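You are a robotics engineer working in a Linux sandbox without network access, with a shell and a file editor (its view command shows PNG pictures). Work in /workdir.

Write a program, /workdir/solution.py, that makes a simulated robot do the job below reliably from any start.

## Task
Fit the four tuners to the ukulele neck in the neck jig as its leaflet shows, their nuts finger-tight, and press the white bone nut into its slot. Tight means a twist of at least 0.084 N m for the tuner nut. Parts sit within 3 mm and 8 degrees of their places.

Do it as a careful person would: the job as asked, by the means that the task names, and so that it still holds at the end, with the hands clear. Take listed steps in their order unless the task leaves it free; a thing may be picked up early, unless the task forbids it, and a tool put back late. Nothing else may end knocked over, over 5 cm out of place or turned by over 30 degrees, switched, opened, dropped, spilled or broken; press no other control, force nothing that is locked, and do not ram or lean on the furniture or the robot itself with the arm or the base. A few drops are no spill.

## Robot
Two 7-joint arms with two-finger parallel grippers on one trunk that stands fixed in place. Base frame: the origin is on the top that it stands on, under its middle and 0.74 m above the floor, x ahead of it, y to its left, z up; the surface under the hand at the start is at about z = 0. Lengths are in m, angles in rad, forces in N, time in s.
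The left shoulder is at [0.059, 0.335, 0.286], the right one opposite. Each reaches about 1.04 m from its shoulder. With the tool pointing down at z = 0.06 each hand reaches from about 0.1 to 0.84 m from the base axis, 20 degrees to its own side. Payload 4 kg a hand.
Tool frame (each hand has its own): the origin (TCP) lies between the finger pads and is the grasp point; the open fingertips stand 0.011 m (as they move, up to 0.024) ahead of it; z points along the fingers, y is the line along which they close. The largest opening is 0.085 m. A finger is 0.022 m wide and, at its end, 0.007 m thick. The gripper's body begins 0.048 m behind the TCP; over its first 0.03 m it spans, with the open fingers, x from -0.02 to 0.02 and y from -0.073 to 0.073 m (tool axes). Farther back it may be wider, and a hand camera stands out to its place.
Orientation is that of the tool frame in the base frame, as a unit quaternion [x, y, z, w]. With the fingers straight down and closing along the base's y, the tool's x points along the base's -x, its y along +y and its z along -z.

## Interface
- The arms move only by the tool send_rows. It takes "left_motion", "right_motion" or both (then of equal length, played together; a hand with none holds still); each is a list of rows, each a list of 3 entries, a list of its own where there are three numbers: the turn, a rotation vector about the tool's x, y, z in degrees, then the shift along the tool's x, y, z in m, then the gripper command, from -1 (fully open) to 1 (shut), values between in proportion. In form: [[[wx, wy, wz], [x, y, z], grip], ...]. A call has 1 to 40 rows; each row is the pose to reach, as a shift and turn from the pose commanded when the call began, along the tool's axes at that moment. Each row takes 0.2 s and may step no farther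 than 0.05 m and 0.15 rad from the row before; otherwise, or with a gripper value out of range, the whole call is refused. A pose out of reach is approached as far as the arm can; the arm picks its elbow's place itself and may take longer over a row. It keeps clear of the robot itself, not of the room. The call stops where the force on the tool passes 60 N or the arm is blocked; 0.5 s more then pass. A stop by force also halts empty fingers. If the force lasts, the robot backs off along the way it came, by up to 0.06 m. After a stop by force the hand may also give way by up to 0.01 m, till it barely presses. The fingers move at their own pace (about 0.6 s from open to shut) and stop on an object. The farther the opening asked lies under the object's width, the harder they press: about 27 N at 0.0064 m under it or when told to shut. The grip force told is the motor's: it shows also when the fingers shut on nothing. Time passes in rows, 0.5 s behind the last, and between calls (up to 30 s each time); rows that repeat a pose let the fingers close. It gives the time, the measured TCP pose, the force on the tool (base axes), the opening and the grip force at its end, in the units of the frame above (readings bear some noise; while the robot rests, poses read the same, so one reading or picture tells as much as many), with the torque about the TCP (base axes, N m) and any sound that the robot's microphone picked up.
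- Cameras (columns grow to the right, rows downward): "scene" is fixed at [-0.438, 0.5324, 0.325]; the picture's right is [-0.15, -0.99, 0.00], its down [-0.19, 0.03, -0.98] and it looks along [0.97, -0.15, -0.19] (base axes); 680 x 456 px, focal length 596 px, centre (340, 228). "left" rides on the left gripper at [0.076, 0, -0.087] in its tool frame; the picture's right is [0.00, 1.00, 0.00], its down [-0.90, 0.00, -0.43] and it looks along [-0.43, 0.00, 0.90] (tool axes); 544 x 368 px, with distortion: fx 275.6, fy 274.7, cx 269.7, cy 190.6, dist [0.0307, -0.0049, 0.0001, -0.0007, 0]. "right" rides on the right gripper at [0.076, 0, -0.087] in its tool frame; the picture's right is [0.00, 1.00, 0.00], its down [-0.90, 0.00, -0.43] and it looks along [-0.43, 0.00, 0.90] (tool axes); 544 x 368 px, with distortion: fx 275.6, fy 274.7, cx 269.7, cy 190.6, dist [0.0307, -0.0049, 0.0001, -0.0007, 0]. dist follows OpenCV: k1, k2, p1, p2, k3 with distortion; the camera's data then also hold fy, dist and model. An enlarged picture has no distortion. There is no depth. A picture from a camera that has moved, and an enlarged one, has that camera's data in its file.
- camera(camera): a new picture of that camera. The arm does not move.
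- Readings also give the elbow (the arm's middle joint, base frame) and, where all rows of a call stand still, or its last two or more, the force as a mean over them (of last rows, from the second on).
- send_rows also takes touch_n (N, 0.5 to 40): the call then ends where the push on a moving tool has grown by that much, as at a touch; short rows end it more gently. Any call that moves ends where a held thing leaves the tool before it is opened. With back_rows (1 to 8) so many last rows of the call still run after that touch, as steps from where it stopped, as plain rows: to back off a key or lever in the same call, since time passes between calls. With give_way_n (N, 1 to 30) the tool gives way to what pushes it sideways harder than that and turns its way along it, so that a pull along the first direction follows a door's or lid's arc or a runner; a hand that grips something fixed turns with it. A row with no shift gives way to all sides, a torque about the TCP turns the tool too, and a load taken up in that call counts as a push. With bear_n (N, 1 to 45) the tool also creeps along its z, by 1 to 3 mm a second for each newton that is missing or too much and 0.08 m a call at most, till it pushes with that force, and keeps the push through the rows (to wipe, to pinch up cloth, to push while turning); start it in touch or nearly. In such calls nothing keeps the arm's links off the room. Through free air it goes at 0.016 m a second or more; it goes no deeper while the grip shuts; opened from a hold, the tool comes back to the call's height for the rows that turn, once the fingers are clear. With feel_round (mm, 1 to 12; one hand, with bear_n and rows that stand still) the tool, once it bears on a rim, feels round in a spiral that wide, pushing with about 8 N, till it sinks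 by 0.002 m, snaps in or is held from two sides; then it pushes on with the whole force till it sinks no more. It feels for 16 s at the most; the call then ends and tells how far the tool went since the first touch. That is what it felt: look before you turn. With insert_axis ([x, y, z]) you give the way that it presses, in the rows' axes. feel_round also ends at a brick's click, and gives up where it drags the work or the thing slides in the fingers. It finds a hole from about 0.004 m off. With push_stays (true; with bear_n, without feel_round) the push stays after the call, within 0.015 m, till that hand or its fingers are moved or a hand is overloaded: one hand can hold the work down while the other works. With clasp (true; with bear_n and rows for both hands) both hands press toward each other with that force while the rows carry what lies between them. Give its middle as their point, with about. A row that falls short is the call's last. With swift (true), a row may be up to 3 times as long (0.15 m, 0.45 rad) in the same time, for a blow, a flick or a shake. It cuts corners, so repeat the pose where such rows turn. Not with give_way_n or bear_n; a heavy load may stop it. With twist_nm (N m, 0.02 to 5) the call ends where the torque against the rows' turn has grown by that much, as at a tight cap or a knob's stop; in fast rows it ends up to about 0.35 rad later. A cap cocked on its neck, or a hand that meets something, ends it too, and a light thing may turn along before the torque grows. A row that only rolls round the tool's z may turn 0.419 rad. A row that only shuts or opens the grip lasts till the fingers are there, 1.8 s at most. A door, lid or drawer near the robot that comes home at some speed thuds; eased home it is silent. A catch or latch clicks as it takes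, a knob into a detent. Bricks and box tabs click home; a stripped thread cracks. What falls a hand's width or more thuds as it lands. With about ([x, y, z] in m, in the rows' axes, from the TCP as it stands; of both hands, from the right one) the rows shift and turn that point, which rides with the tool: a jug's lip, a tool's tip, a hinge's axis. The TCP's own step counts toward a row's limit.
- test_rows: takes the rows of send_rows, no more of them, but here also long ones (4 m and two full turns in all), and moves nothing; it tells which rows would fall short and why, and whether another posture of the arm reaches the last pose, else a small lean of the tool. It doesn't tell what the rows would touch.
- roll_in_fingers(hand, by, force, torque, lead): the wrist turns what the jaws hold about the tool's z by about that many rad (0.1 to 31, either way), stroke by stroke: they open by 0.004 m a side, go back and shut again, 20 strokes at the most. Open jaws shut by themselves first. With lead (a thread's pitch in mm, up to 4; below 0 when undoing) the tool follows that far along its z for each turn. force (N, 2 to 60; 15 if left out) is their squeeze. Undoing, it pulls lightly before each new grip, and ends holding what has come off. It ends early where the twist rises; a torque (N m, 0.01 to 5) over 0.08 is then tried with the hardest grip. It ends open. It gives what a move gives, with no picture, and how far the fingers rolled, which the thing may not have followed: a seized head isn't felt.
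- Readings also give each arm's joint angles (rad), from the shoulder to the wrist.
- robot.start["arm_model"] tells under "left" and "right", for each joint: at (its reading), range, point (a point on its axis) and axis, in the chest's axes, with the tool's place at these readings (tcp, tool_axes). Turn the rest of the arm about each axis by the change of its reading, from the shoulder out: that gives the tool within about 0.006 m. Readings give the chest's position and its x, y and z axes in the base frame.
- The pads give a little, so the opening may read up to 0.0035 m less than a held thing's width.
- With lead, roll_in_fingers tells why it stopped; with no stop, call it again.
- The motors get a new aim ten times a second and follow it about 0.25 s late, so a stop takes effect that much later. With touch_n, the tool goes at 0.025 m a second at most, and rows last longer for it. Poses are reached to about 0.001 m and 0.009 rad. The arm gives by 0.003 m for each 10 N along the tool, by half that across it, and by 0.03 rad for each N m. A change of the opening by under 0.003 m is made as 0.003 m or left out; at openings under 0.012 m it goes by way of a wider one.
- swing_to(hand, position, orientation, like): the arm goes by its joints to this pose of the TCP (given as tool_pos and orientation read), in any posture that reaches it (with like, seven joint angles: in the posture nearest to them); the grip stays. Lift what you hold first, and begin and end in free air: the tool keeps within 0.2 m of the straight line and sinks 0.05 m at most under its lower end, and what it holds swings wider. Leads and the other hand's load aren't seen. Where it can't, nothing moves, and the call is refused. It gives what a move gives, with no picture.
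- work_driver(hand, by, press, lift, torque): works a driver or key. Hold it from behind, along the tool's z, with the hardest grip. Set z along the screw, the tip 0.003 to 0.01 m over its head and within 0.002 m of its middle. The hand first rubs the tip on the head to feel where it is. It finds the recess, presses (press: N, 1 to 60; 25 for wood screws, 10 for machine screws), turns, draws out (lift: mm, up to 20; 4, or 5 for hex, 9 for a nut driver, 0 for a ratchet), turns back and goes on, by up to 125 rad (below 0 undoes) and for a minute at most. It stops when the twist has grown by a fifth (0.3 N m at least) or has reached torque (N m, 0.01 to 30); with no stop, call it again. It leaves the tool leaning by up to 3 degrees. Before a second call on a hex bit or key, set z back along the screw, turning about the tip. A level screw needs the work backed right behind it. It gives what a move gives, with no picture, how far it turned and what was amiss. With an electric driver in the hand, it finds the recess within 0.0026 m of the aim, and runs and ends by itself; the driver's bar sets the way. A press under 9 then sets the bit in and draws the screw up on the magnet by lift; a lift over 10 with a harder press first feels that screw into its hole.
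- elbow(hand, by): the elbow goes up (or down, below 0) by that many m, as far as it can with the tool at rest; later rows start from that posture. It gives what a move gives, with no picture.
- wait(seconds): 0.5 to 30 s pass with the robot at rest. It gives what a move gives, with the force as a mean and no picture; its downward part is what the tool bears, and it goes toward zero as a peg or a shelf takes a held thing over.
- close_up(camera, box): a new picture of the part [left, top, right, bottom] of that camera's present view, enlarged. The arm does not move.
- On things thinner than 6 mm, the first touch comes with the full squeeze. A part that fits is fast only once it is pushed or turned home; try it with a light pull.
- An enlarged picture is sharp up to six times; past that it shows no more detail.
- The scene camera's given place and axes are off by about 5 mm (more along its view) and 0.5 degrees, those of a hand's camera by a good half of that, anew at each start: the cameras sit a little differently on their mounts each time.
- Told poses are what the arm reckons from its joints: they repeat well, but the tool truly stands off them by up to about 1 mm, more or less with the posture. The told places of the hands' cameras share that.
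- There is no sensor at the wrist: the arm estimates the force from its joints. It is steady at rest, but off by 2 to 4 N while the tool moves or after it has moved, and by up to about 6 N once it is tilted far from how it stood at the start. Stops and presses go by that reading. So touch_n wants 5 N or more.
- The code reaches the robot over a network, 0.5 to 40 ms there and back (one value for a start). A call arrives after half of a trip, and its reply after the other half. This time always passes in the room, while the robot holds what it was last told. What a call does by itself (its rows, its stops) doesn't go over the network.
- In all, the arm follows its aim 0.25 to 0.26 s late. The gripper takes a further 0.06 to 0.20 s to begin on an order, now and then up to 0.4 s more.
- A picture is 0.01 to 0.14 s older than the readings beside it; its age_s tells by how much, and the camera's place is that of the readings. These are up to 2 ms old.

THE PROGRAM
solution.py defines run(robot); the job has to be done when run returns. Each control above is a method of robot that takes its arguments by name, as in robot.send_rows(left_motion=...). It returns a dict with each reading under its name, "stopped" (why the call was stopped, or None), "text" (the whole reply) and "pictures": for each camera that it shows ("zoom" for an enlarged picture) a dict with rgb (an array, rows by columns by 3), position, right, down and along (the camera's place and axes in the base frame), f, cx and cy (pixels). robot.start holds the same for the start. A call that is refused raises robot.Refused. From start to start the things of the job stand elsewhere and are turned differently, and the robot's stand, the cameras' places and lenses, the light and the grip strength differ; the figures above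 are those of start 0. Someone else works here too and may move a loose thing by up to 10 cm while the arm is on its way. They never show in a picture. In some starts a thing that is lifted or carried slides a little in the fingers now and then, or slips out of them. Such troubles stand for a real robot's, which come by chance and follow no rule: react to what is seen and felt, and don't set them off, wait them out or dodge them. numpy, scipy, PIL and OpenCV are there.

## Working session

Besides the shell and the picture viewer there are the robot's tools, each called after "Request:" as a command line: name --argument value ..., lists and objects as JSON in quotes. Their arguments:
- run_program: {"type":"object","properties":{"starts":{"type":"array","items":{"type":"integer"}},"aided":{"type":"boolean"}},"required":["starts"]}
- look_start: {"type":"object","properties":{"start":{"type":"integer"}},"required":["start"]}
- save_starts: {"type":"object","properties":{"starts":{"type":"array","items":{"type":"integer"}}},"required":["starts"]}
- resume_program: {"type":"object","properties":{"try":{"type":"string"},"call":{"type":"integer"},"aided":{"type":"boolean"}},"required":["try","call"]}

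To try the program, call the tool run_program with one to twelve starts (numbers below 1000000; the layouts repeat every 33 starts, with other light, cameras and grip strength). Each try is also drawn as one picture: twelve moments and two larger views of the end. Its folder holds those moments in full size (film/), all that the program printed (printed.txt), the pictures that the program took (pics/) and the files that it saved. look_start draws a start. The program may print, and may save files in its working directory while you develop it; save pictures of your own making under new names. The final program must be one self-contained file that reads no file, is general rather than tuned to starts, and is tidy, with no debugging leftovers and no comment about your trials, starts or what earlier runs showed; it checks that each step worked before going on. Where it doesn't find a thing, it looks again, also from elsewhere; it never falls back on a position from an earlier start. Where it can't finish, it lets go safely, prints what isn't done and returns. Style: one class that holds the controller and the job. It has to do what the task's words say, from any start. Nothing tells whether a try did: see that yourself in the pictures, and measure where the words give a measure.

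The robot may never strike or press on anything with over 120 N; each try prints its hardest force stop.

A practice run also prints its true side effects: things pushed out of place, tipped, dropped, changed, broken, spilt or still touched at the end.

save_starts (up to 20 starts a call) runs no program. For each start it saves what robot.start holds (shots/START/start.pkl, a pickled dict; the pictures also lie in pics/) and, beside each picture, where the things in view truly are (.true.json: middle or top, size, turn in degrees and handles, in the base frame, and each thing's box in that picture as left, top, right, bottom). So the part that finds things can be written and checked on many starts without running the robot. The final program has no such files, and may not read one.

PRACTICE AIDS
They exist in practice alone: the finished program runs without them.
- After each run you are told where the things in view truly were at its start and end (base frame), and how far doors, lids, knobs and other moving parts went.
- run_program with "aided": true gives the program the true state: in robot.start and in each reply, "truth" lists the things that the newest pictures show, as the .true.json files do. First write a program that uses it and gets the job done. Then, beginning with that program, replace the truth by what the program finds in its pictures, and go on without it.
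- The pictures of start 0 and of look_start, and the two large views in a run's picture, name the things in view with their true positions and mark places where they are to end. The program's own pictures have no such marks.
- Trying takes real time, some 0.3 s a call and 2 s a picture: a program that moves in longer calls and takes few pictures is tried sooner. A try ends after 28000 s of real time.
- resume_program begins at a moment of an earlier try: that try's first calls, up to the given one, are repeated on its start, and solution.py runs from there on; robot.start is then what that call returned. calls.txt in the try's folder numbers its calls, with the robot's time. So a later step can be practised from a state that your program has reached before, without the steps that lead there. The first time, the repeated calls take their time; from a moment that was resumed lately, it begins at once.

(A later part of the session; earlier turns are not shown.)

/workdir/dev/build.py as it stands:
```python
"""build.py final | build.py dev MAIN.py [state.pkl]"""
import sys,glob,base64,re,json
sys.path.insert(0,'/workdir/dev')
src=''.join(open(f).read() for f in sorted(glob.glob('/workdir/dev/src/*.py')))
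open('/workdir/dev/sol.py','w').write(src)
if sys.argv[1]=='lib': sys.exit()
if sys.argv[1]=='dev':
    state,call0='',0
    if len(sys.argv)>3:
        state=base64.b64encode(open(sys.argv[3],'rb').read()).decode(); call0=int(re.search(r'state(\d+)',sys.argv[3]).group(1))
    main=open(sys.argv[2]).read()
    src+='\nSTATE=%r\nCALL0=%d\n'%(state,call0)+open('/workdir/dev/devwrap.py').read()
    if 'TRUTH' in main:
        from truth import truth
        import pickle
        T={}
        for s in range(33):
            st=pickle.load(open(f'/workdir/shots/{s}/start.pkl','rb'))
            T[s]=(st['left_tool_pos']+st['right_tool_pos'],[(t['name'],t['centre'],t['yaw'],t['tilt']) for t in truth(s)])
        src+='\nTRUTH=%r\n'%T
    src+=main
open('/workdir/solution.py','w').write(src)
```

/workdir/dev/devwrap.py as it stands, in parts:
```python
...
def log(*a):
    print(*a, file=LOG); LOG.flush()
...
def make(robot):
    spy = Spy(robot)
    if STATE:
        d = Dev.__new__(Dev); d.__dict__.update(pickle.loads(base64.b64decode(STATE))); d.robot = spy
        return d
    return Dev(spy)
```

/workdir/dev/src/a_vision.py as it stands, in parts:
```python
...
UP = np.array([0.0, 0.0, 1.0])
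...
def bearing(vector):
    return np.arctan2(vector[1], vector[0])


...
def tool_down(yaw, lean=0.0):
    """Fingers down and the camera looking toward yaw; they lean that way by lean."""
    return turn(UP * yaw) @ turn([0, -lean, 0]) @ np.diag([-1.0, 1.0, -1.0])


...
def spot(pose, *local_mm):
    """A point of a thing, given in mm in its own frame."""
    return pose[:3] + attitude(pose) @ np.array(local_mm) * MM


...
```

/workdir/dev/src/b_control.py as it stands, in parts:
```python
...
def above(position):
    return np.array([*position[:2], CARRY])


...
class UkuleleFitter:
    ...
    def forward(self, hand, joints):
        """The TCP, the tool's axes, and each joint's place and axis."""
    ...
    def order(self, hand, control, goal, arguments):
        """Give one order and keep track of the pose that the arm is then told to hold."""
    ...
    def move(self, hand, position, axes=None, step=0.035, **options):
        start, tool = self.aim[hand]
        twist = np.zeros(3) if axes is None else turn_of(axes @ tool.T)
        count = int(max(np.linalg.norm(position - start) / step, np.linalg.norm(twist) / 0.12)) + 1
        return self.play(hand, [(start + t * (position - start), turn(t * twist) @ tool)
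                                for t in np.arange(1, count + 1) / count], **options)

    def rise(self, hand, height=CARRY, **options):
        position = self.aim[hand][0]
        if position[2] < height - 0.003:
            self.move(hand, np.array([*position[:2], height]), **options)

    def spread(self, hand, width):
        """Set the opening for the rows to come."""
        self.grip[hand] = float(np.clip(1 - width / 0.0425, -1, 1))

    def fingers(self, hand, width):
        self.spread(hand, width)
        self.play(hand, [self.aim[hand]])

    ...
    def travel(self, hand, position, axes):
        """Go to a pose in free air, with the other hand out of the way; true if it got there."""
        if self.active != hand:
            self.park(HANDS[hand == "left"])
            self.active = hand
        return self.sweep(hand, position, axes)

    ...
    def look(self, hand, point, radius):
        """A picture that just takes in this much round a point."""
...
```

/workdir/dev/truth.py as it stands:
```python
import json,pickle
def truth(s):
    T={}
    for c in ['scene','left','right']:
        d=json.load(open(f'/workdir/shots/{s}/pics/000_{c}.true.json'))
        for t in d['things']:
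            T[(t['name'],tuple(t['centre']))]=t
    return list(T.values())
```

```bash
cd /workdir; ls runs/012_start1 runs/012_start1/film; cat runs/012_start1/printed.txt | tail -30; for s in 1 5 28; do grep -E "^short|^felt|^held|close_up keys" runs/012_start$s/log.txt | head -24 | tr '\n' ';' ; echo; done
```

```text
runs/012_start1:
calls.txt
film
film.png
log.txt
pics
printed.txt
solution.py
state0024.pkl
state0040.pkl
state0058.pkl
state0075.pkl
state0093.pkl
state0113.pkl
state0142.pkl
state0165.pkl
state0183.pkl
v0006_find_jig.pkl
v0011_calibrate.pkl
v0013_calibrate.pkl
v0015_calibrate.pkl
v0017_look_further.pkl
v0018_look_further.pkl
v0020_look_further.pkl
v0021_look_further.pkl
v0023_look_further.pkl
v0024_look_further.pkl
v0027_pinpoint.pkl
v0034_fit_tuner.pkl
v0037_fit_tuner.pkl
v0040_fit_tuner.pkl
v0043_pinpoint.pkl
v0050_fit_tuner.pkl
v0053_fit_tuner.pkl
v0055_fit_tuner.pkl
v0058_fit_tuner.pkl
v0062_pinpoint.pkl
v0069_fit_tuner.pkl
v0072_fit_tuner.pkl
v0075_fit_tuner.pkl
v0078_pinpoint.pkl
v0085_fit_tuner.pkl
v0088_fit_tuner.pkl
v0090_fit_tuner.pkl
v0093_fit_tuner.pkl
v0096_pinpoint.pkl
v0104_fit_neck.pkl
v0106_fit_neck.pkl
v0108_fit_neck.pkl
v0110_fit_neck.pkl
v0113_fit_neck.pkl
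v0116_pinpoint_washer.pkl
v0118_pinpoint_washer.pkl
v0119_pinpoint_washer.pkl
v0123_pinpoint_washer.pkl
v0125_pinpoint_washer.pkl
v0133_over_post.pkl
v0135_fit_washer.pkl
v0137_fit_washer.pkl
v0139_fit_washer.pkl
v0142_fit_washer.pkl
v0145_pinpoint.pkl
v0152_over_post.pkl
v0155_fit_nut.pkl
v0157_fit_nut.pkl
v0159_fit_nut.pkl
v0161_fit_nut.pkl
v0163_fit_nut.pkl
v0165_fit_nut.pkl
v0168_pinpoint.pkl
v0175_fit_bone.pkl
v0178_fit_bone.pkl
v0180_fit_bone.pkl
v0183_fit_bone.pkl

runs/012_start1/film:
00_0s.png
01_20s.png
02_41s.png
03_62s.png
04_77s.png
05_96s.png
06_143s.png
07_178s.png
08_209s.png
09_246s.png
10_365s.png
11_448s.png
close_up keys ['stopped', 'text', '1.02 times; it has an f, cx and cy of its own', 'truth', 'pictures'];held tuner 0.92 [ 0.4691  0.     -0.132  -0.      8.3436  0.    ];short [ 0.0003 -0.      0.0004];held tuner 0.76 [ 0.0488 -0.      0.0457  0.     34.8623 -0.    ];short [-0.0001 -0.0005  0.0035];felt [-0.     -0.0006 -0.0001];held tuner 0.92 [ 0.2763 -0.     -0.0819  0.      8.1102 -0.    ];short [ 0.     -0.0001 -0.0003];held tuner 0.88 [ -0.3712   0.       0.0666   0.     -20.3104  -0.    ];short [-0.0002 -0.0002  0.0026];felt [-0.0007 -0.0004 -0.0001];held neck 0.99 [-0.2175  0.0003  0.0023  0.301  -1.6266  1.0786];short [-0.0001 -0.0002  0.0245];short [ 0.0003 -0.0003  0.0012];held washer 0.7 [-0.4677  0.0588 -0.0151  0.0728 -2.1023  0.    ];short [ 0.     -0.      0.0113];short [ 0.0003 -0.      0.0035];held nut 0.57 [-0.2921  0.0039  0.     -0.      0.     -0.    ];short [0.     0.0003 0.01  ];short [0.0005 0.0003 0.0088];held bone nut 0.55 [ 0.3553  0.     -0.      0.      0.      0.    ];short [ 0.0005 -0.0005  0.0031];
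close_up keys ['stopped', 'text', '1.02 times; it has an f, cx and cy of its own', 'truth', 'pictures'];held tuner 0.93 [ 0.6633 -0.     -0.1713 -0.     -3.4106 -0.    ];short [0.0002 0.     0.0006];held tuner 0.94 [ 0.9696  0.      0.1524  0.     37.9315 -0.    ];short [ 0.0001 -0.0006  0.0012];held tuner 0.99 [ 0.6691 -0.     -0.0559  0.      0.5269 -0.    ];short [ 0.0004 -0.0002  0.0004];held tuner 0.81 [ -0.6969   0.       0.0307   0.     -30.0396  -0.    ];short [ 0.     -0.0001  0.002 ];felt [-0.0015 -0.0003 -0.0004];held neck 0.98 [-0.195  -0.0164  0.0127  0.0694 -6.5423 -5.3079];short [ 0.0004 -0.0006  0.0235];short [0.0003 0.0004 0.0017];held washer 0.62 [-0.2028  0.0628  0.0819  0.2447  8.7685 -0.    ];short [ 0.0003 -0.0001  0.0114];short [0.0001 0.0003 0.0033];held nut 0.6 [-0.2509  0.0377 -0.     -0.     -0.      0.    ];short [0.0003 0.0003 0.0096];short [0.0004 0.0003 0.0092];held bone nut 0.51 [ 0.2456 -0.      0.      0.      0.      0.    ];short [ 0.0004 -0.0001  0.003 ];
close_up keys ['stopped', 'text', '1.02 times; it has an f, cx and cy of its own', 'truth', 'pictures'];held tuner 0.79 [ 0.1924  0.      0.0721 -0.     -0.5819  0.    ];short [ 0.0003 -0.0003  0.0004];held tuner 0.76 [ 1.5898  0.      0.0671 -0.      2.7258 -0.    ];short [ 0.0001 -0.0004  0.0005];held tuner 0.96 [ 0.2815 -0.     -0.0516  0.      6.4968 -0.    ];short [-0.      0.0003  0.0006];held tuner 0.86 [-0.3792  0.      0.0322 -0.     30.8516  0.    ];short [-0.0001  0.0002  0.0004];held neck 0.95 [  0.0643   0.0056   0.1309   0.3914 -11.5102  -1.1158];short [ 0.0001 -0.0002  0.024 ];short [ 0.0003 -0.      0.0022];held washer 0.18 [ -0.1639   0.0468  -0.1336   0.1355 -31.6766   0.    ];short [ 0.     -0.0002  0.0154];short [ 0.0001 -0.0003  0.0149];held nut 0.53 [-0.4079 -0.0735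 -0.     -0.      0.     -0.    ];short [-0.0003  0.0002  0.0096];short [-0.0003  0.0002  0.0094];held bone nut 0.46 [1.0833 0.     0.     0.     0.     0.    ];short [-0.     -0.0001  0.0051];
```

View /workdir/runs/012_start1/film.png

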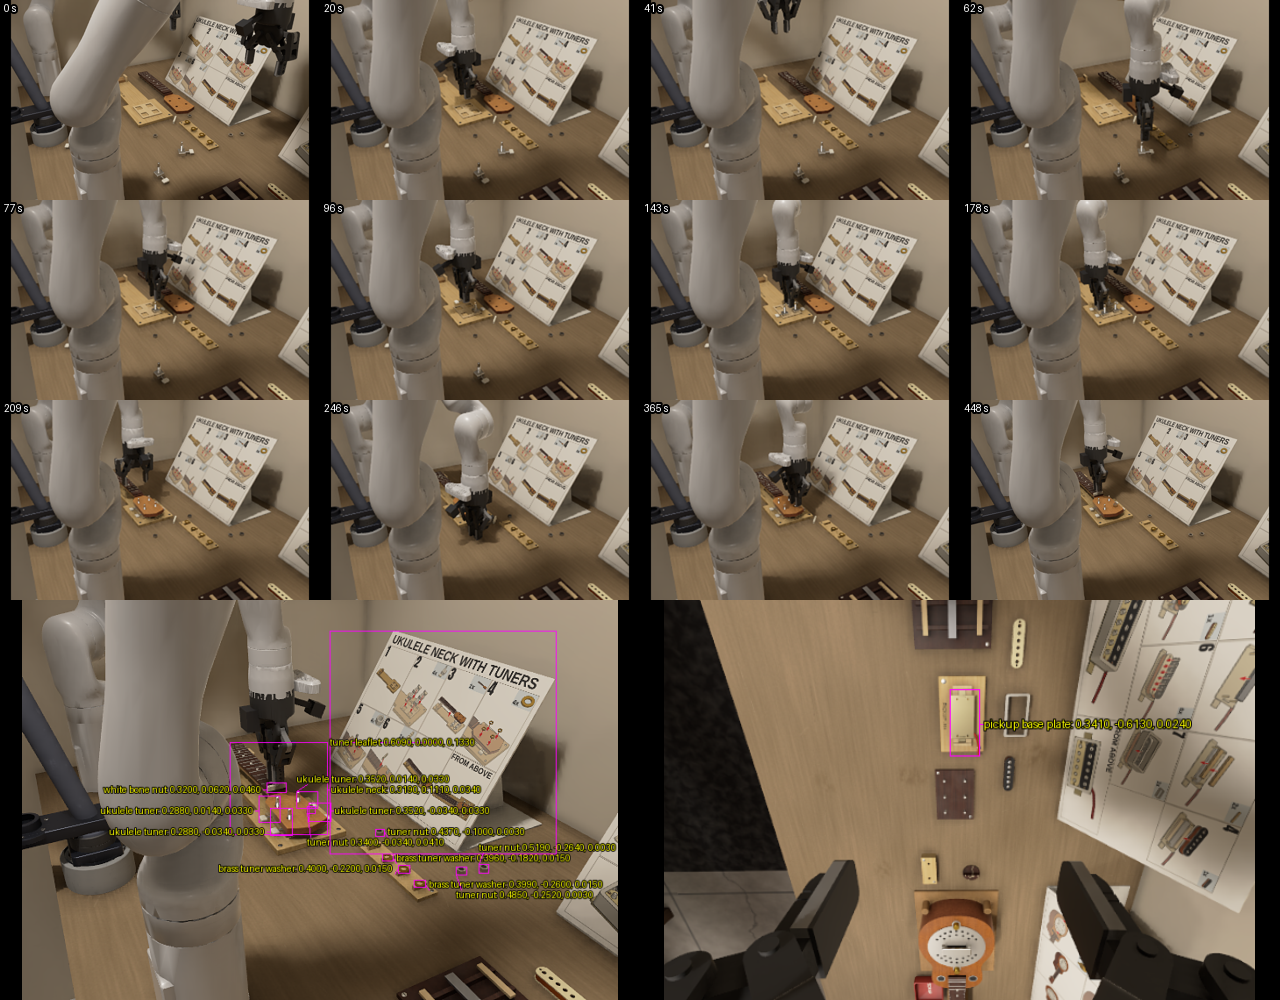

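```bash
cd /workdir; python3 dev/util.py 4 0.75 runs/012_start1/v013[3579]*.pkl runs/012_start1/v0142*.pkl runs/012_start1/v015[2579]*.pkl runs/012_start1/v016[35]*.pkl runs/012_start1/v017[58]*.pkl runs/012_start1/v018*.pkl runs/012_start1/v0113*.pkl
```

```text
(no output)
```

View /workdir/dev/m.png

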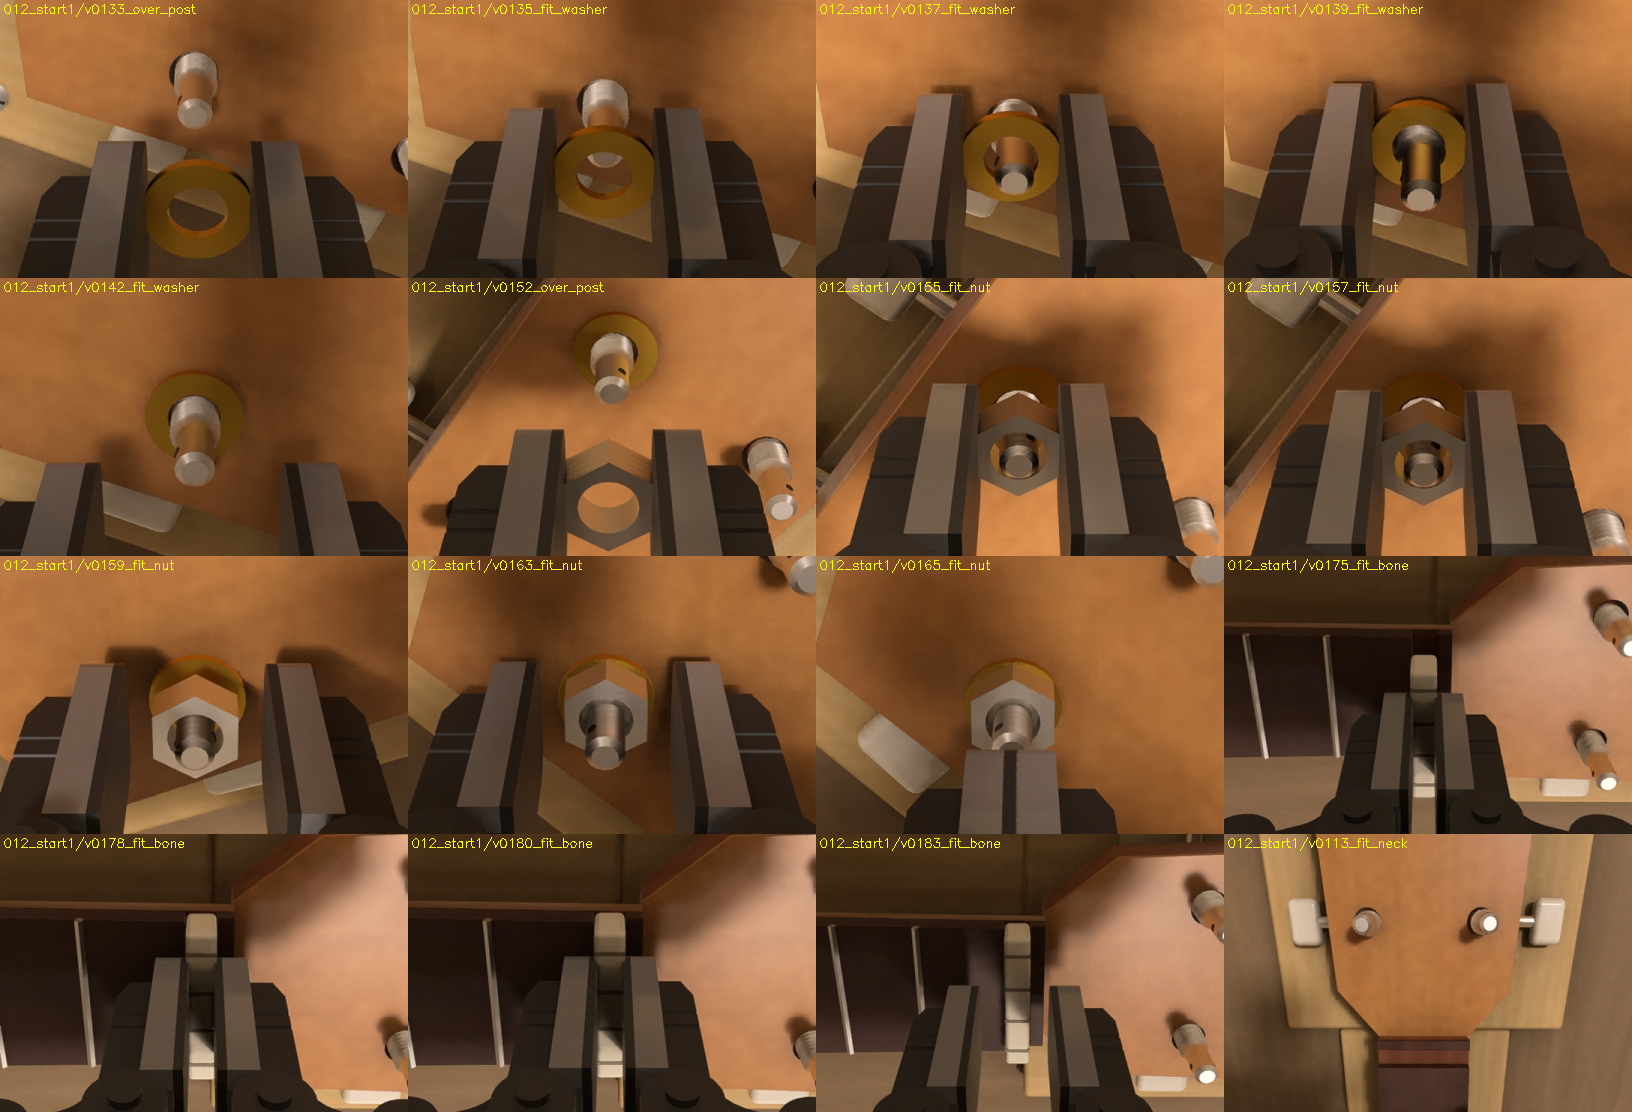

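```bash
cd /workdir; sed -n '/== state [0-9]* neck/,$p' runs/012_start28/log.txt | grep -vE "^right_|^chest|^strokes|^fingers" | cut -c1-250 | grep -v "ukulele" | head -70; ls runs/012_start28/v01[2-7]*
```

```text
== state 108 neck
#109 t187.6 send_ l n1  p[0.3196, 0.1855, 0.0918] F[-1.1, -0.7, -1.2] T w0.0699 f0 q[0.44, 0.36, -0.07, 2.29, 0.04, 0.48, 1.02] 
#110 t190.1 swing l n0  p[0.4008, -0.0423, 0.0916] F[0.2, 0.3, -1.3] T w0.0699 f0 q[0.83, 0.7, 0.0, 1.6, -0.0, 0.85, 0.49] 
   truth {'name': 'brass tuner washer', 'centre': [0.4, -0.042, 0.015], 'yaw': -93.0, 'tilt': 0, 'foot_top_z': [0.014, 0.016]} rel tcp [-0.3747  0.6022 76.6015]
#111 picture v0111_pinpoint_washer
#112 t191.1 send_ l n2  p[0.4493, -0.0288, 0.092] F[-2.2, -0.7, -1.2] T w0.0699 f0 q[0.74, 0.74, -0.01, 1.5, 0.0, 0.9, 0.57] 
#113 picture v0113_pinpoint_washer
#114 picture v0114_pinpoint_washer
#115 t192.6 send_ l n2  p[0.401, -0.0418, 0.0918] F[-0.7, 0.1, -0.9] T w0.0699 f0 q[0.82, 0.69, -0.01, 1.6, 0.01, 0.85, 0.48] 
pinpoint washer True [ 0.4011 -0.0419  0.012   0.    ] [ 0.3999 -0.042   0.0121  0.     -0.0634 -0.0054]
#116 t193.5 send_ l n1  p[0.4009, -0.0422, 0.0918] F[-0.7, -0.2, -1.0] T w0.0699 f0 q[0.82, 0.7, -0.01, 1.6, 0.0, 0.85, 0.48] 
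#117 t198.0 swing l n0  p[0.4002, -0.042, 0.0923] F[-1.0, 0.2, -0.6] T w0.0699 f0 q[0.83, 0.69, 0.0, 1.6, -0.0, 0.85, -0.82] 
   truth {'name': 'brass tuner washer', 'centre': [0.4, -0.042, 0.015], 'yaw': -93.0, 'tilt': 0, 'foot_top_z': [0.014, 0.016]} rel tcp [-0.0454  0.0005 77.3002]
#118 picture v0118_pinpoint_washer
pinpoint washer False [ 0.3999 -0.042   0.0121  0.     -0.0634 -0.0054] [ 0.3999 -0.042   0.0121  0.     -0.0634 -0.0054]
#119 t199.0 send_ l n2  p[0.3998, -0.0417, 0.1522] F[-0.1, 0.3, -2.9] T w0.0699 f0 q[0.83, 0.6, 0.0, 1.54, -0.0, 1.0, -0.82] 
   truth {'name': 'brass tuner washer', 'centre': [0.4, -0.042, 0.015], 'yaw': -93.0, 'tilt': 0, 'foot_top_z': [0.014, 0.016]} rel tcp [  0.2012   0.2992 137.2   ]
#120 picture v0120_fetch
#121 t200.9 send_ l n1  p[0.3999, -0.0419, 0.1519] F[-0.1, 0.0, -2.6] T w0.0699 f0 q[0.83, 0.61, 0.0, 1.54, -0.0, 1.0, -0.82] 
#122 t202.0 swing l n0  p[0.4006, -0.0803, 0.0916] F[-1.0, 0.3, -1.3] T w0.0699 f0 q[0.88, 0.75, 0.01, 1.48, -0.01, 0.91, -0.87] 
   truth {'name': 'brass tuner washer', 'centre': [0.4, -0.08, 0.015], 'yaw': -90.0, 'tilt': 0, 'foot_top_z': [0.014, 0.016]} rel tcp [-0.4477 -0.1447 76.6015]
#123 picture v0123_pinpoint_washer
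pinpoint washer False [ 0.4007 -0.0798  0.012   0.    ] [ 0.4007 -0.0798  0.012   0.    ]
#124 t203.0 send_ l n2  p[0.4004, -0.0796, 0.1526] F[-1.4, 0.3, -1.7] T w0.0699 f0 q[0.88, 0.66, 0.01, 1.42, -0.01, 1.05, -0.87] 
   truth {'name': 'brass tuner washer', 'centre': [0.4, -0.08, 0.015], 'yaw': -90.0, 'tilt': 0, 'foot_top_z': [0.014, 0.016]} rel tcp [ -0.3984   0.4016 137.6   ]
#125 picture v0125_fetch
#126 t204.8 send_ l n1  p[0.4002, -0.0797, 0.1519] F[-1.5, 0.6, -2.0] T w0.0699 f0 q[0.88, 0.66, 0.01, 1.42, -0.01, 1.06, -0.87] 
#127 t206.1 swing l n0  p[0.4105, -0.1581, 0.0914] F[-0.7, -0.7, 0.0] T w0.0699 f0 q[0.95, 0.89, 0.02, 1.18, -0.01, 1.08, -0.93] 
   truth {'name': 'brass tuner washer', 'centre': [0.411, -0.158, 0.013], 'yaw': -74.0, 'tilt': 51, 'foot_top_z': [0.003, 0.022]} rel tcp [ 0.657   0.2113 78.3986]
#128 picture v0128_pinpoint_washer
#129 t207.1 send_ l n2  p[0.4106, -0.1085, 0.0919] F[-1.3, 0.1, -0.1] T w0.0699 f0 q[0.9, 0.8, 0.01, 1.37, -0.01, 0.97, -0.88] 
   truth {'name': 'brass tuner washer', 'centre': [0.395, -0.118, 0.015], 'yaw': -94.0, 'tilt': 0, 'foot_top_z': [0.014, 0.016]} rel tcp [-15.4083   9.4082  76.9499]
#130 picture v0130_pinpoint_washer
#131 t208.1 send_ l n2  p[0.4105, -0.1573, 0.0918] F[-0.1, -0.5, 0.0] T w0.0699 f0 q[0.95, 0.89, 0.02, 1.18, -0.01, 1.08, -0.93] 
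pinpoint washer True [ 0.4107 -0.158   0.012   0.    ] [ 0.4107 -0.1581  0.0109  0.     -0.6958  0.5512]
#132 t208.9 send_ l n1  p[0.4104, -0.1573, 0.0917] F[-0.5, -0.3, -0.3] T w0.0699 f0 q[0.95, 0.88, 0.02, 1.19, -0.01, 1.07, -0.93] 
#133 t211.7 swing l n0  p[0.4151, -0.1542, 0.0919] F[-3.2, -0.4, -0.2] T w0.0699 f0 q[0.94, 0.88, 0.02, 1.2, -0.02, 1.06, -1.65] 
   truth {'name': 'brass tuner washer', 'centre': [0.411, -0.158, 0.013], 'yaw': -74.0, 'tilt': 51, 'foot_top_z': [0.003, 0.022]} rel tcp [-5.3853  0.0298 78.9142]
#134 picture v0134_pinpoint_washer
#135 t212.9 send_ l n2  p[0.3817, -0.117, 0.092] F[-0.7, -0.3, -1.2] T w0.0699 f0 q[0.95, 0.78, 0.02, 1.42, -0.02, 0.94, -1.66] 
   truth {'name': 'brass tuner washer', 'centre': [0.395, -0.118, 0.015], 'yaw': -94.0, 'tilt': 0, 'foot_top_z': [0.014, 0.016]} rel tcp [ 9.4119  9.2695 77.022 ]
#136 picture v0136_pinpoint_washer
#137 t213.8 send_ l n2  p[0.4155, -0.1534, 0.0915] F[-1.1, 0.3, -1.4] T w0.0699 f0 q[0.94, 0.88, 0.02, 1.19, -0.02, 1.07, -1.65] 
pinpoint washer True [ 0.4107 -0.1581  0.0109  0.     -0.6958  0.5512] [ 0.4106 -0.1579  0.0112  0.     -0.6082  0.6291]
grasp left washer cost 2.4 [ 0.4155 -0.1546  0.0339] z axis [ 0.  0. -1.]
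#138 t215.4 send_ l n2  p[0.4153, -0.1543, 0.0869] F[-0.2, 0.3, -0.7] T w0.0247 f0 q[0.93, 0.89, -0.01, 1.2, 0.0, 1.06, -1.54] 
#139 t218.7 send_ l n14 {'touch_n': 7.0} p[0.4156, -0.1544, 0.0336] F[-0.5, 0.5, 0.4] T[-0.09, 0.06, 0.08] w0.0247 f0 q[0.93, 0.96, -0.0, 1.23, 0.0, 0.95, -1.53] 
#140 t219.8 send_ l n1  p[0.4156, -0.1545, 0.0337] F[-0.4, 0.3, 1.0] T w0.0156 f35 q[0.93, 0.96, -0.0, 1.23, 0.0, 0.95, -1.53] 
#141 t221.2 send_ l n4  p[0.4157, -0.1547, 0.0923] F[-1.2, -1.1, -1.2] T w0.0156 f35 q[0.93, 0.88, 0.0, 1.19, -0.0, 1.07, -1.53] 
grasped True
#142 t224.2 swing l n0  p[0.3459, 0.0668, 0.092] F[-2.1, -1.7, -1.3] T w0.0156 f35 q[0.74, 0.5, -0.0, 2.0, 0.0, 0.64, -0.78] 
#143 t224.9 send_ l n1  p[0.3461, 0.0662, 0.1025] F[-1.7, 0.1, -2.0] T w0.0156 f35 q[0.74, 0.48, -0.0, 1.99, 0.0, 0.67, -0.78] 
   truth {'name': 'brass tuner washer', 'centre': [0.34, 0.066, 0.081], 'yaw': -106.0, 'tilt': 51, 'foot_top_z': [0.072, 0.091]} rel tcp [-6.0603  0.0054 21.5122]
#144 picture v0144_over_post
held washer 0.18 [ -0.1639   0.0468  -0.1336   0.1355 -31.6766   0.    ]
post 0.5238095238095238 [ 0.647 -0.523 -0.     0.   ]
#145 t226.1 send_ l n3  p[0.3458, 0.0655, 0.08] F[-1.6, -0.4, -1.0] T w0.0156 f34 q[0.77, 0.52, 0.02, 2.04, 0.03, 0.56, -0.81] 
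   truth {'name': 'brass tuner washer', 'centre': [0.34, 0.065, 0.059], 'yaw': -107.0, 'tilt': 49, 'foot_top_z': [0.05, 0.068]} rel tcp [-6.5226  0.261  20.7913]
#146 picture v0146_fit_washer
#147 t228.1 send_ l n6 {'touch_n': 5} p[0.3462, 0.0654, 0.0717] F[-1.5, 0.6, -0.4] T[0.22, -0.19, -0.01] w0.0156 f34 q[0.78, 0.54, 0.02, 2.05, 0.03, 0.53, -0.81] stopped in row 6 (left hand): the force on the tool changed by as much as was asked; the
short [ 0.     -0.0002  0.0154]
   truth {'name': 'brass tuner washer', 'centre': [0.34, 0.065, 0.051], 'yaw': -106.0, 'tilt': 49, 'foot_top_z': [0.041, 0.06]} rel tcp [-6.9088  0.1491 20.4777]
#148 picture v0148_fit_washer
#149 t229.6 send_ l n14 {'touch_n': 5} p[0.3463, 0.0653, 0.0712] F[-1.3, 0.1, -1.3] T[0.28, -0.19, 0.02] w0.0152 f35 q[0.78, 0.54, 0.02, 2.05, 0.03, 0.53, -0.81] stopped in row 5 (left hand): the force on the tool changed by as much as was asked; the
short [ 0.0001 -0.0003  0.0149]
   truth {'name': 'brass tuner washer', 'centre': [0.34, 0.065, 0.05], 'yaw': -102.0, 'tilt': 49, 'foot_top_z': [0.042, 0.059]} rel tcp [-7.0225  0.0447 20.9739]
#150 picture v0150_fit_washer
#151 t230.5 send_ l n1  p[0.3463, 0.0653, 0.0712] F[-1.5, 0.0, -1.3] T w0.0239 f0 q[0.77, 0.54, 0.02, 2.05, 0.03, 0.53, -0.81] 
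#152 t231.4 send_ l n1  p[0.3466, 0.0652, 0.0923] F[-2.1, 0.4, -1.2] T w0.0239 f0 q[0.77, 0.49, 0.02, 2.03, 0.03, 0.6, -0.81] 
   truth {'name': 'brass tuner washer', 'centre': [0.339, 0.066, 0.042], 'yaw': -107.0, 'tilt': 32, 'foot_top_z': [0.036, 0.047]} rel tcp [-9.2738 -1.1703 50.0112]
runs/012_start28/v0120_fetch.pkl
runs/012_start28/v0123_pinpoint_washer.pkl
runs/012_start28/v0125_fetch.pkl
runs/012_start28/v0128_pinpoint_washer.pkl
runs/012_start28/v0130_pinpoint_washer.pkl
runs/012_start28/v0134_pinpoint_washer.pkl
runs/012_start28/v0136_pinpoint_washer.pkl
runs/012_start28/v0144_over_post.pkl
runs/012_start28/v0146_fit_washer.pkl
runs/012_start28/v0148_fit_washer.pkl
runs/012_start28/v0150_fit_washer.pkl
runs/012_start28/v0153_fit_washer.pkl
runs/012_start28/v0156_pinpoint.pkl
runs/012_start28/v0163_over_post.pkl
runs/012_start28/v0166_fit_nut.pkl
runs/012_start28/v0168_fit_nut.pkl
runs/012_start28/v0170_fit_nut.pkl
runs/012_start28/v0172_fit_nut.pkl
runs/012_start28/v0174_fit_nut.pkl
runs/012_start28/v0176_fit_nut.pkl
runs/012_start28/v0179_pinpoint.pkl
```

```bash
cd /workdir; python3 dev/util.py 4 0.75 runs/012_start28/v011[1348]*.pkl runs/012_start28/v012[038]*.pkl runs/012_start28/v013[046]*.pkl runs/012_start28/v014[46]*.pkl runs/012_start28/v015[03]*.pkl runs/012_start28/v0163*.pkl runs/012_start28/v0174*.pkl
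```

```text
(no output)
```

View /workdir/dev/m.png

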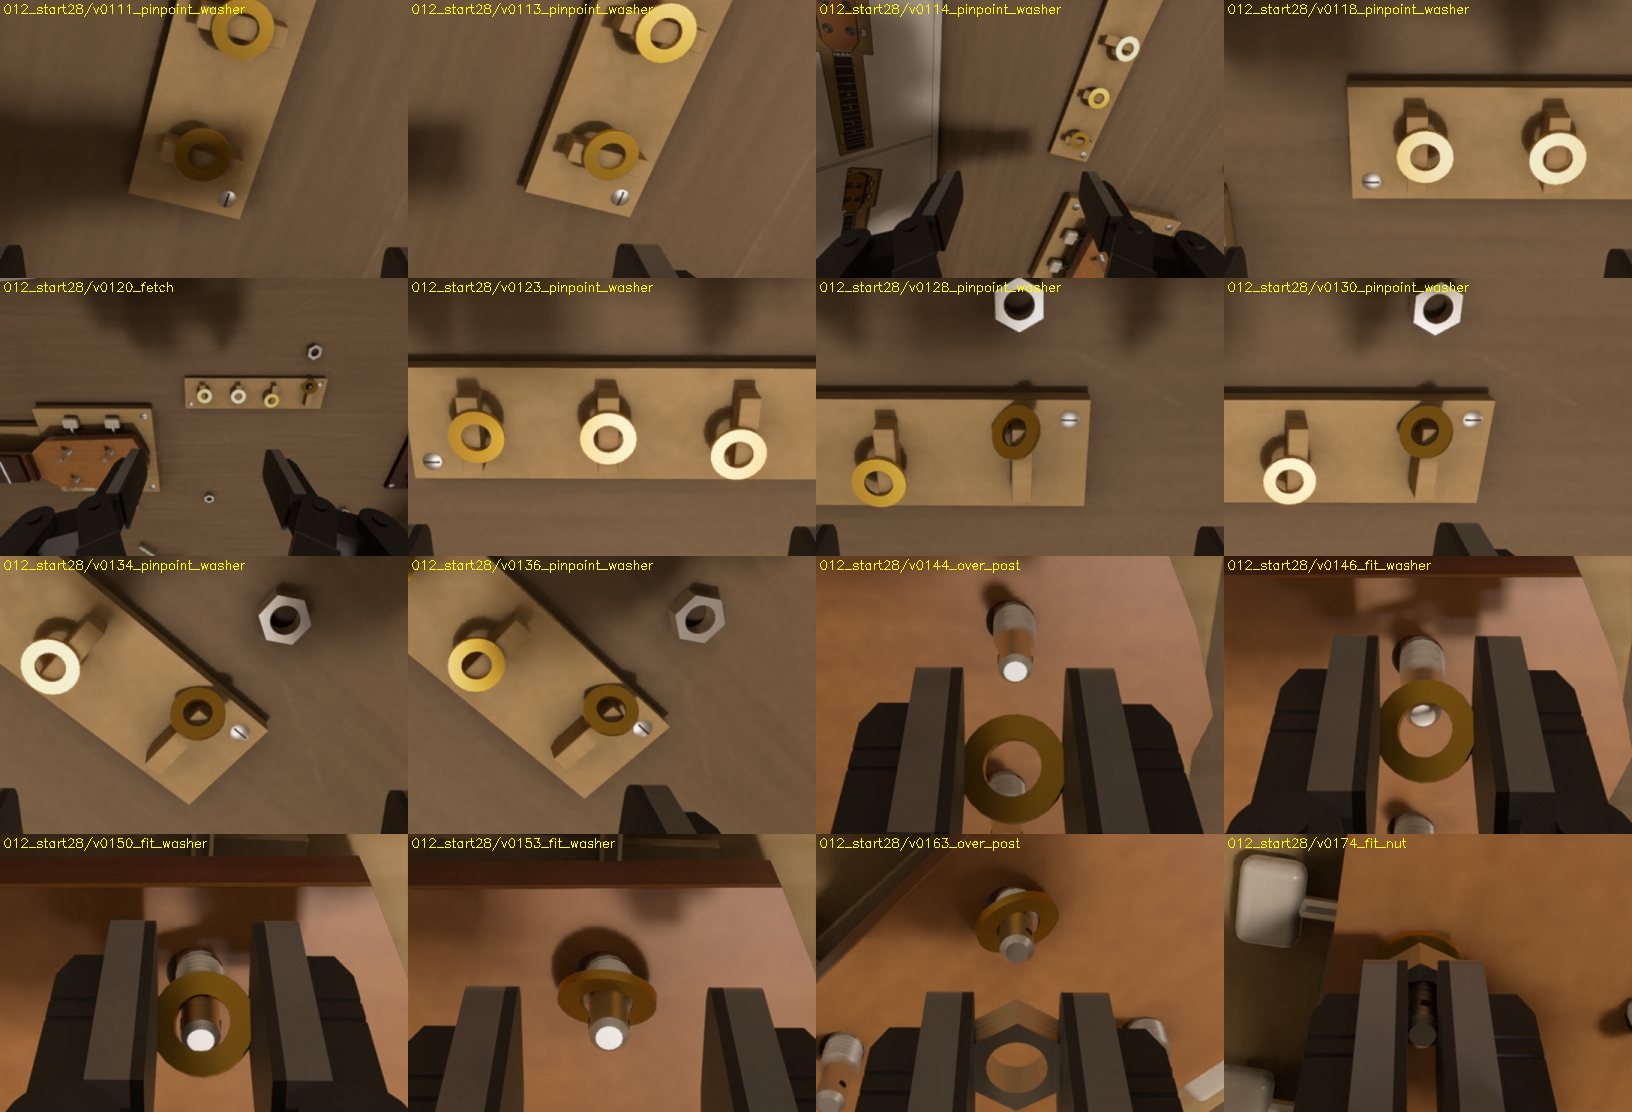

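```bash
cd /workdir; cat > dev/m4.py <<'E'
def run(robot):
    d = make(robot); h = 'left'
    def rest(): return ' / '.join(l for l in d.now['text'].split('\n') if not l.startswith(('left_', 'right_', 'chest', 'truth')))
    # bone: light pull, press, light pull
    p, a = d.aim[h]
    seat = np.array([0.3202, 0.0623, 0.0699])
    def pull():
        d.spread(h, 0.016); d.move(h, seat + 0.01 * UP); d.move(h, seat, step=0.003); d.fingers(h, 0)
        for k in range(1, 5):
            d.move(h, seat + 0.0015 * k * UP); d.now = d.robot.wait(seconds=0.5)
        d.look(h, spot(d.jig, 73, 0, 42), 0.05)
        d.move(h, seat - 0.002 * UP, step=0.002, touch_n=5); d.fingers(h, 0.016); d.move(h, seat + 0.015 * UP)
    pull()
    d.fingers(h, 0)
    d.move(h, seat + 0.008 * UP)
    for k in range(13):
        d.aim[h] = (seat + (0.008 - 0.001 * k) * UP, d.aim[h][1])
        d.robot._r.send_rows
        d.now = d.robot.send_rows(left_motion=[[[0, 0, 0], [0, 0, 0.001], 1.0]] * 4)
    d.look(h, spot(d.jig, 73, 0, 42), 0.05)
    d.aim[h] = (seat - 0.005 * UP, d.aim[h][1]); d.move(h, seat + 0.015 * UP)
    d.look(h, spot(d.jig, 73, 0, 42), 0.05)
    pull()
    # nut
    d.rise(h)
    q = [0.54, 0.75, -0.56, 1.79, 0.53, 0.75, 1.0]
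    axes = tool_down(bearing(-d.forward(h, q)[1][:, 0])); p = np.array([0.3405, -0.0342, 0.0632])
    d.travel(h, above(p), axes); d.spread(h, 0.021); d.move(h, p + 0.01 * UP); d.move(h, p, step=0.003, touch_n=6)
    d.look(h, spot(d.jig, -24, -20, 42), 0.022)
    for torque in (0.12, 0.12, 0.16):
        d.order(h, "roll_in_fingers", d.aim[h], dict(hand=h, by=6, force=20, torque=torque, lead=1.25))
        log(rest())
        d.look(h, spot(d.jig, -24, -20, 42), 0.022)
    d.spread(h, 0.021); d.rise(h)
E
python3 dev/build.py dev dev/m4.py runs/012_start1/state0183.pkl
```

```text
(no output)
```

Request:
resume_program --try "012_start1" --call 183 --aided true

```text
start 1: the program ran to its end; ended at 545 s after 60 calls; force stops 0; side effects: none; picture: runs/013_start1/film.png
truly, at the start (base frame, m): ukulele neck middle [0.445, 0.112, 0.011], turned -90.0 degrees; ukulele tuner middle [0.214, -0.311, 0.021], turned -173.0 degrees; brass tuner washer middle [0.4, -0.14, 0.015], turned -90.0 degrees; ukulele tuner middle [0.319, -0.258, 0.021], turned -111.0 degrees; brass tuner washer middle [0.396, -0.182, 0.015], turned -86.0 degrees; brass tuner washer middle [0.4, -0.22, 0.015], turned -90.0 degrees; ukulele tuner middle [0.049, -0.08, 0.021], turned 64.0 degrees; brass tuner washer middle [0.399, -0.26, 0.015], turned -102.0 degrees; tuner nut middle [0.281, -0.147, 0.003], turned 105.0 degrees; tuner nut middle [0.519, -0.264, 0.003], turned -56.0 degrees; tuner nut middle [0.437, -0.1, 0.003], turned -168.0 degrees; tuner nut middle [0.485, -0.252, 0.003], turned -171.0 degrees; white bone nut middle [0.379, -0.098, 0.005], turned 138.0 degrees; tuner leaflet middle [0.609, 0.0, 0.133], turned -90.0 degrees; maple spacer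 middle [0.362, -0.45, 0.016], turned -90.0 degrees; cream slug coil middle [0.425, -0.49, 0.006], turned -90.0 degrees
truly, at the end (base frame, m): ukulele neck middle [0.321, 0.112, 0.034], turned -91.0 degrees; ukulele tuner middle [0.352, 0.014, 0.033], turned -89.0 degrees; brass tuner washer middle [0.34, -0.034, 0.037], turned -73.0 degrees; ukulele tuner middle [0.352, -0.034, 0.033], turned -91.0 degrees; brass tuner washer middle [0.396, -0.182, 0.015], turned -86.0 degrees; ukulele tuner middle [0.288, -0.034, 0.033], turned 90.0 degrees; brass tuner washer middle [0.4, -0.22, 0.015], turned -90.0 degrees; ukulele tuner middle [0.288, 0.014, 0.033], turned 90.0 degrees; brass tuner washer middle [0.399, -0.26, 0.015], turned -102.0 degrees; tuner nut middle [0.34, -0.034, 0.041], turned -172.0 degrees; tuner nut middle [0.519, -0.264, 0.003], turned -56.0 degrees; tuner nut middle [0.437, -0.1, 0.003], turned -168.0 degrees; tuner nut middle [0.485, -0.252, 0.003], turned -171.0 degrees; white bone nut middle [0.32, 0.063, 0.045], turned -91.0 degrees; tuner leaflet middle [0.609, 0.0, 0.133], turned -90.0 degrees; bar magnet middle [0.32, -0.45, 0.016], turned -90.0 degrees
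```

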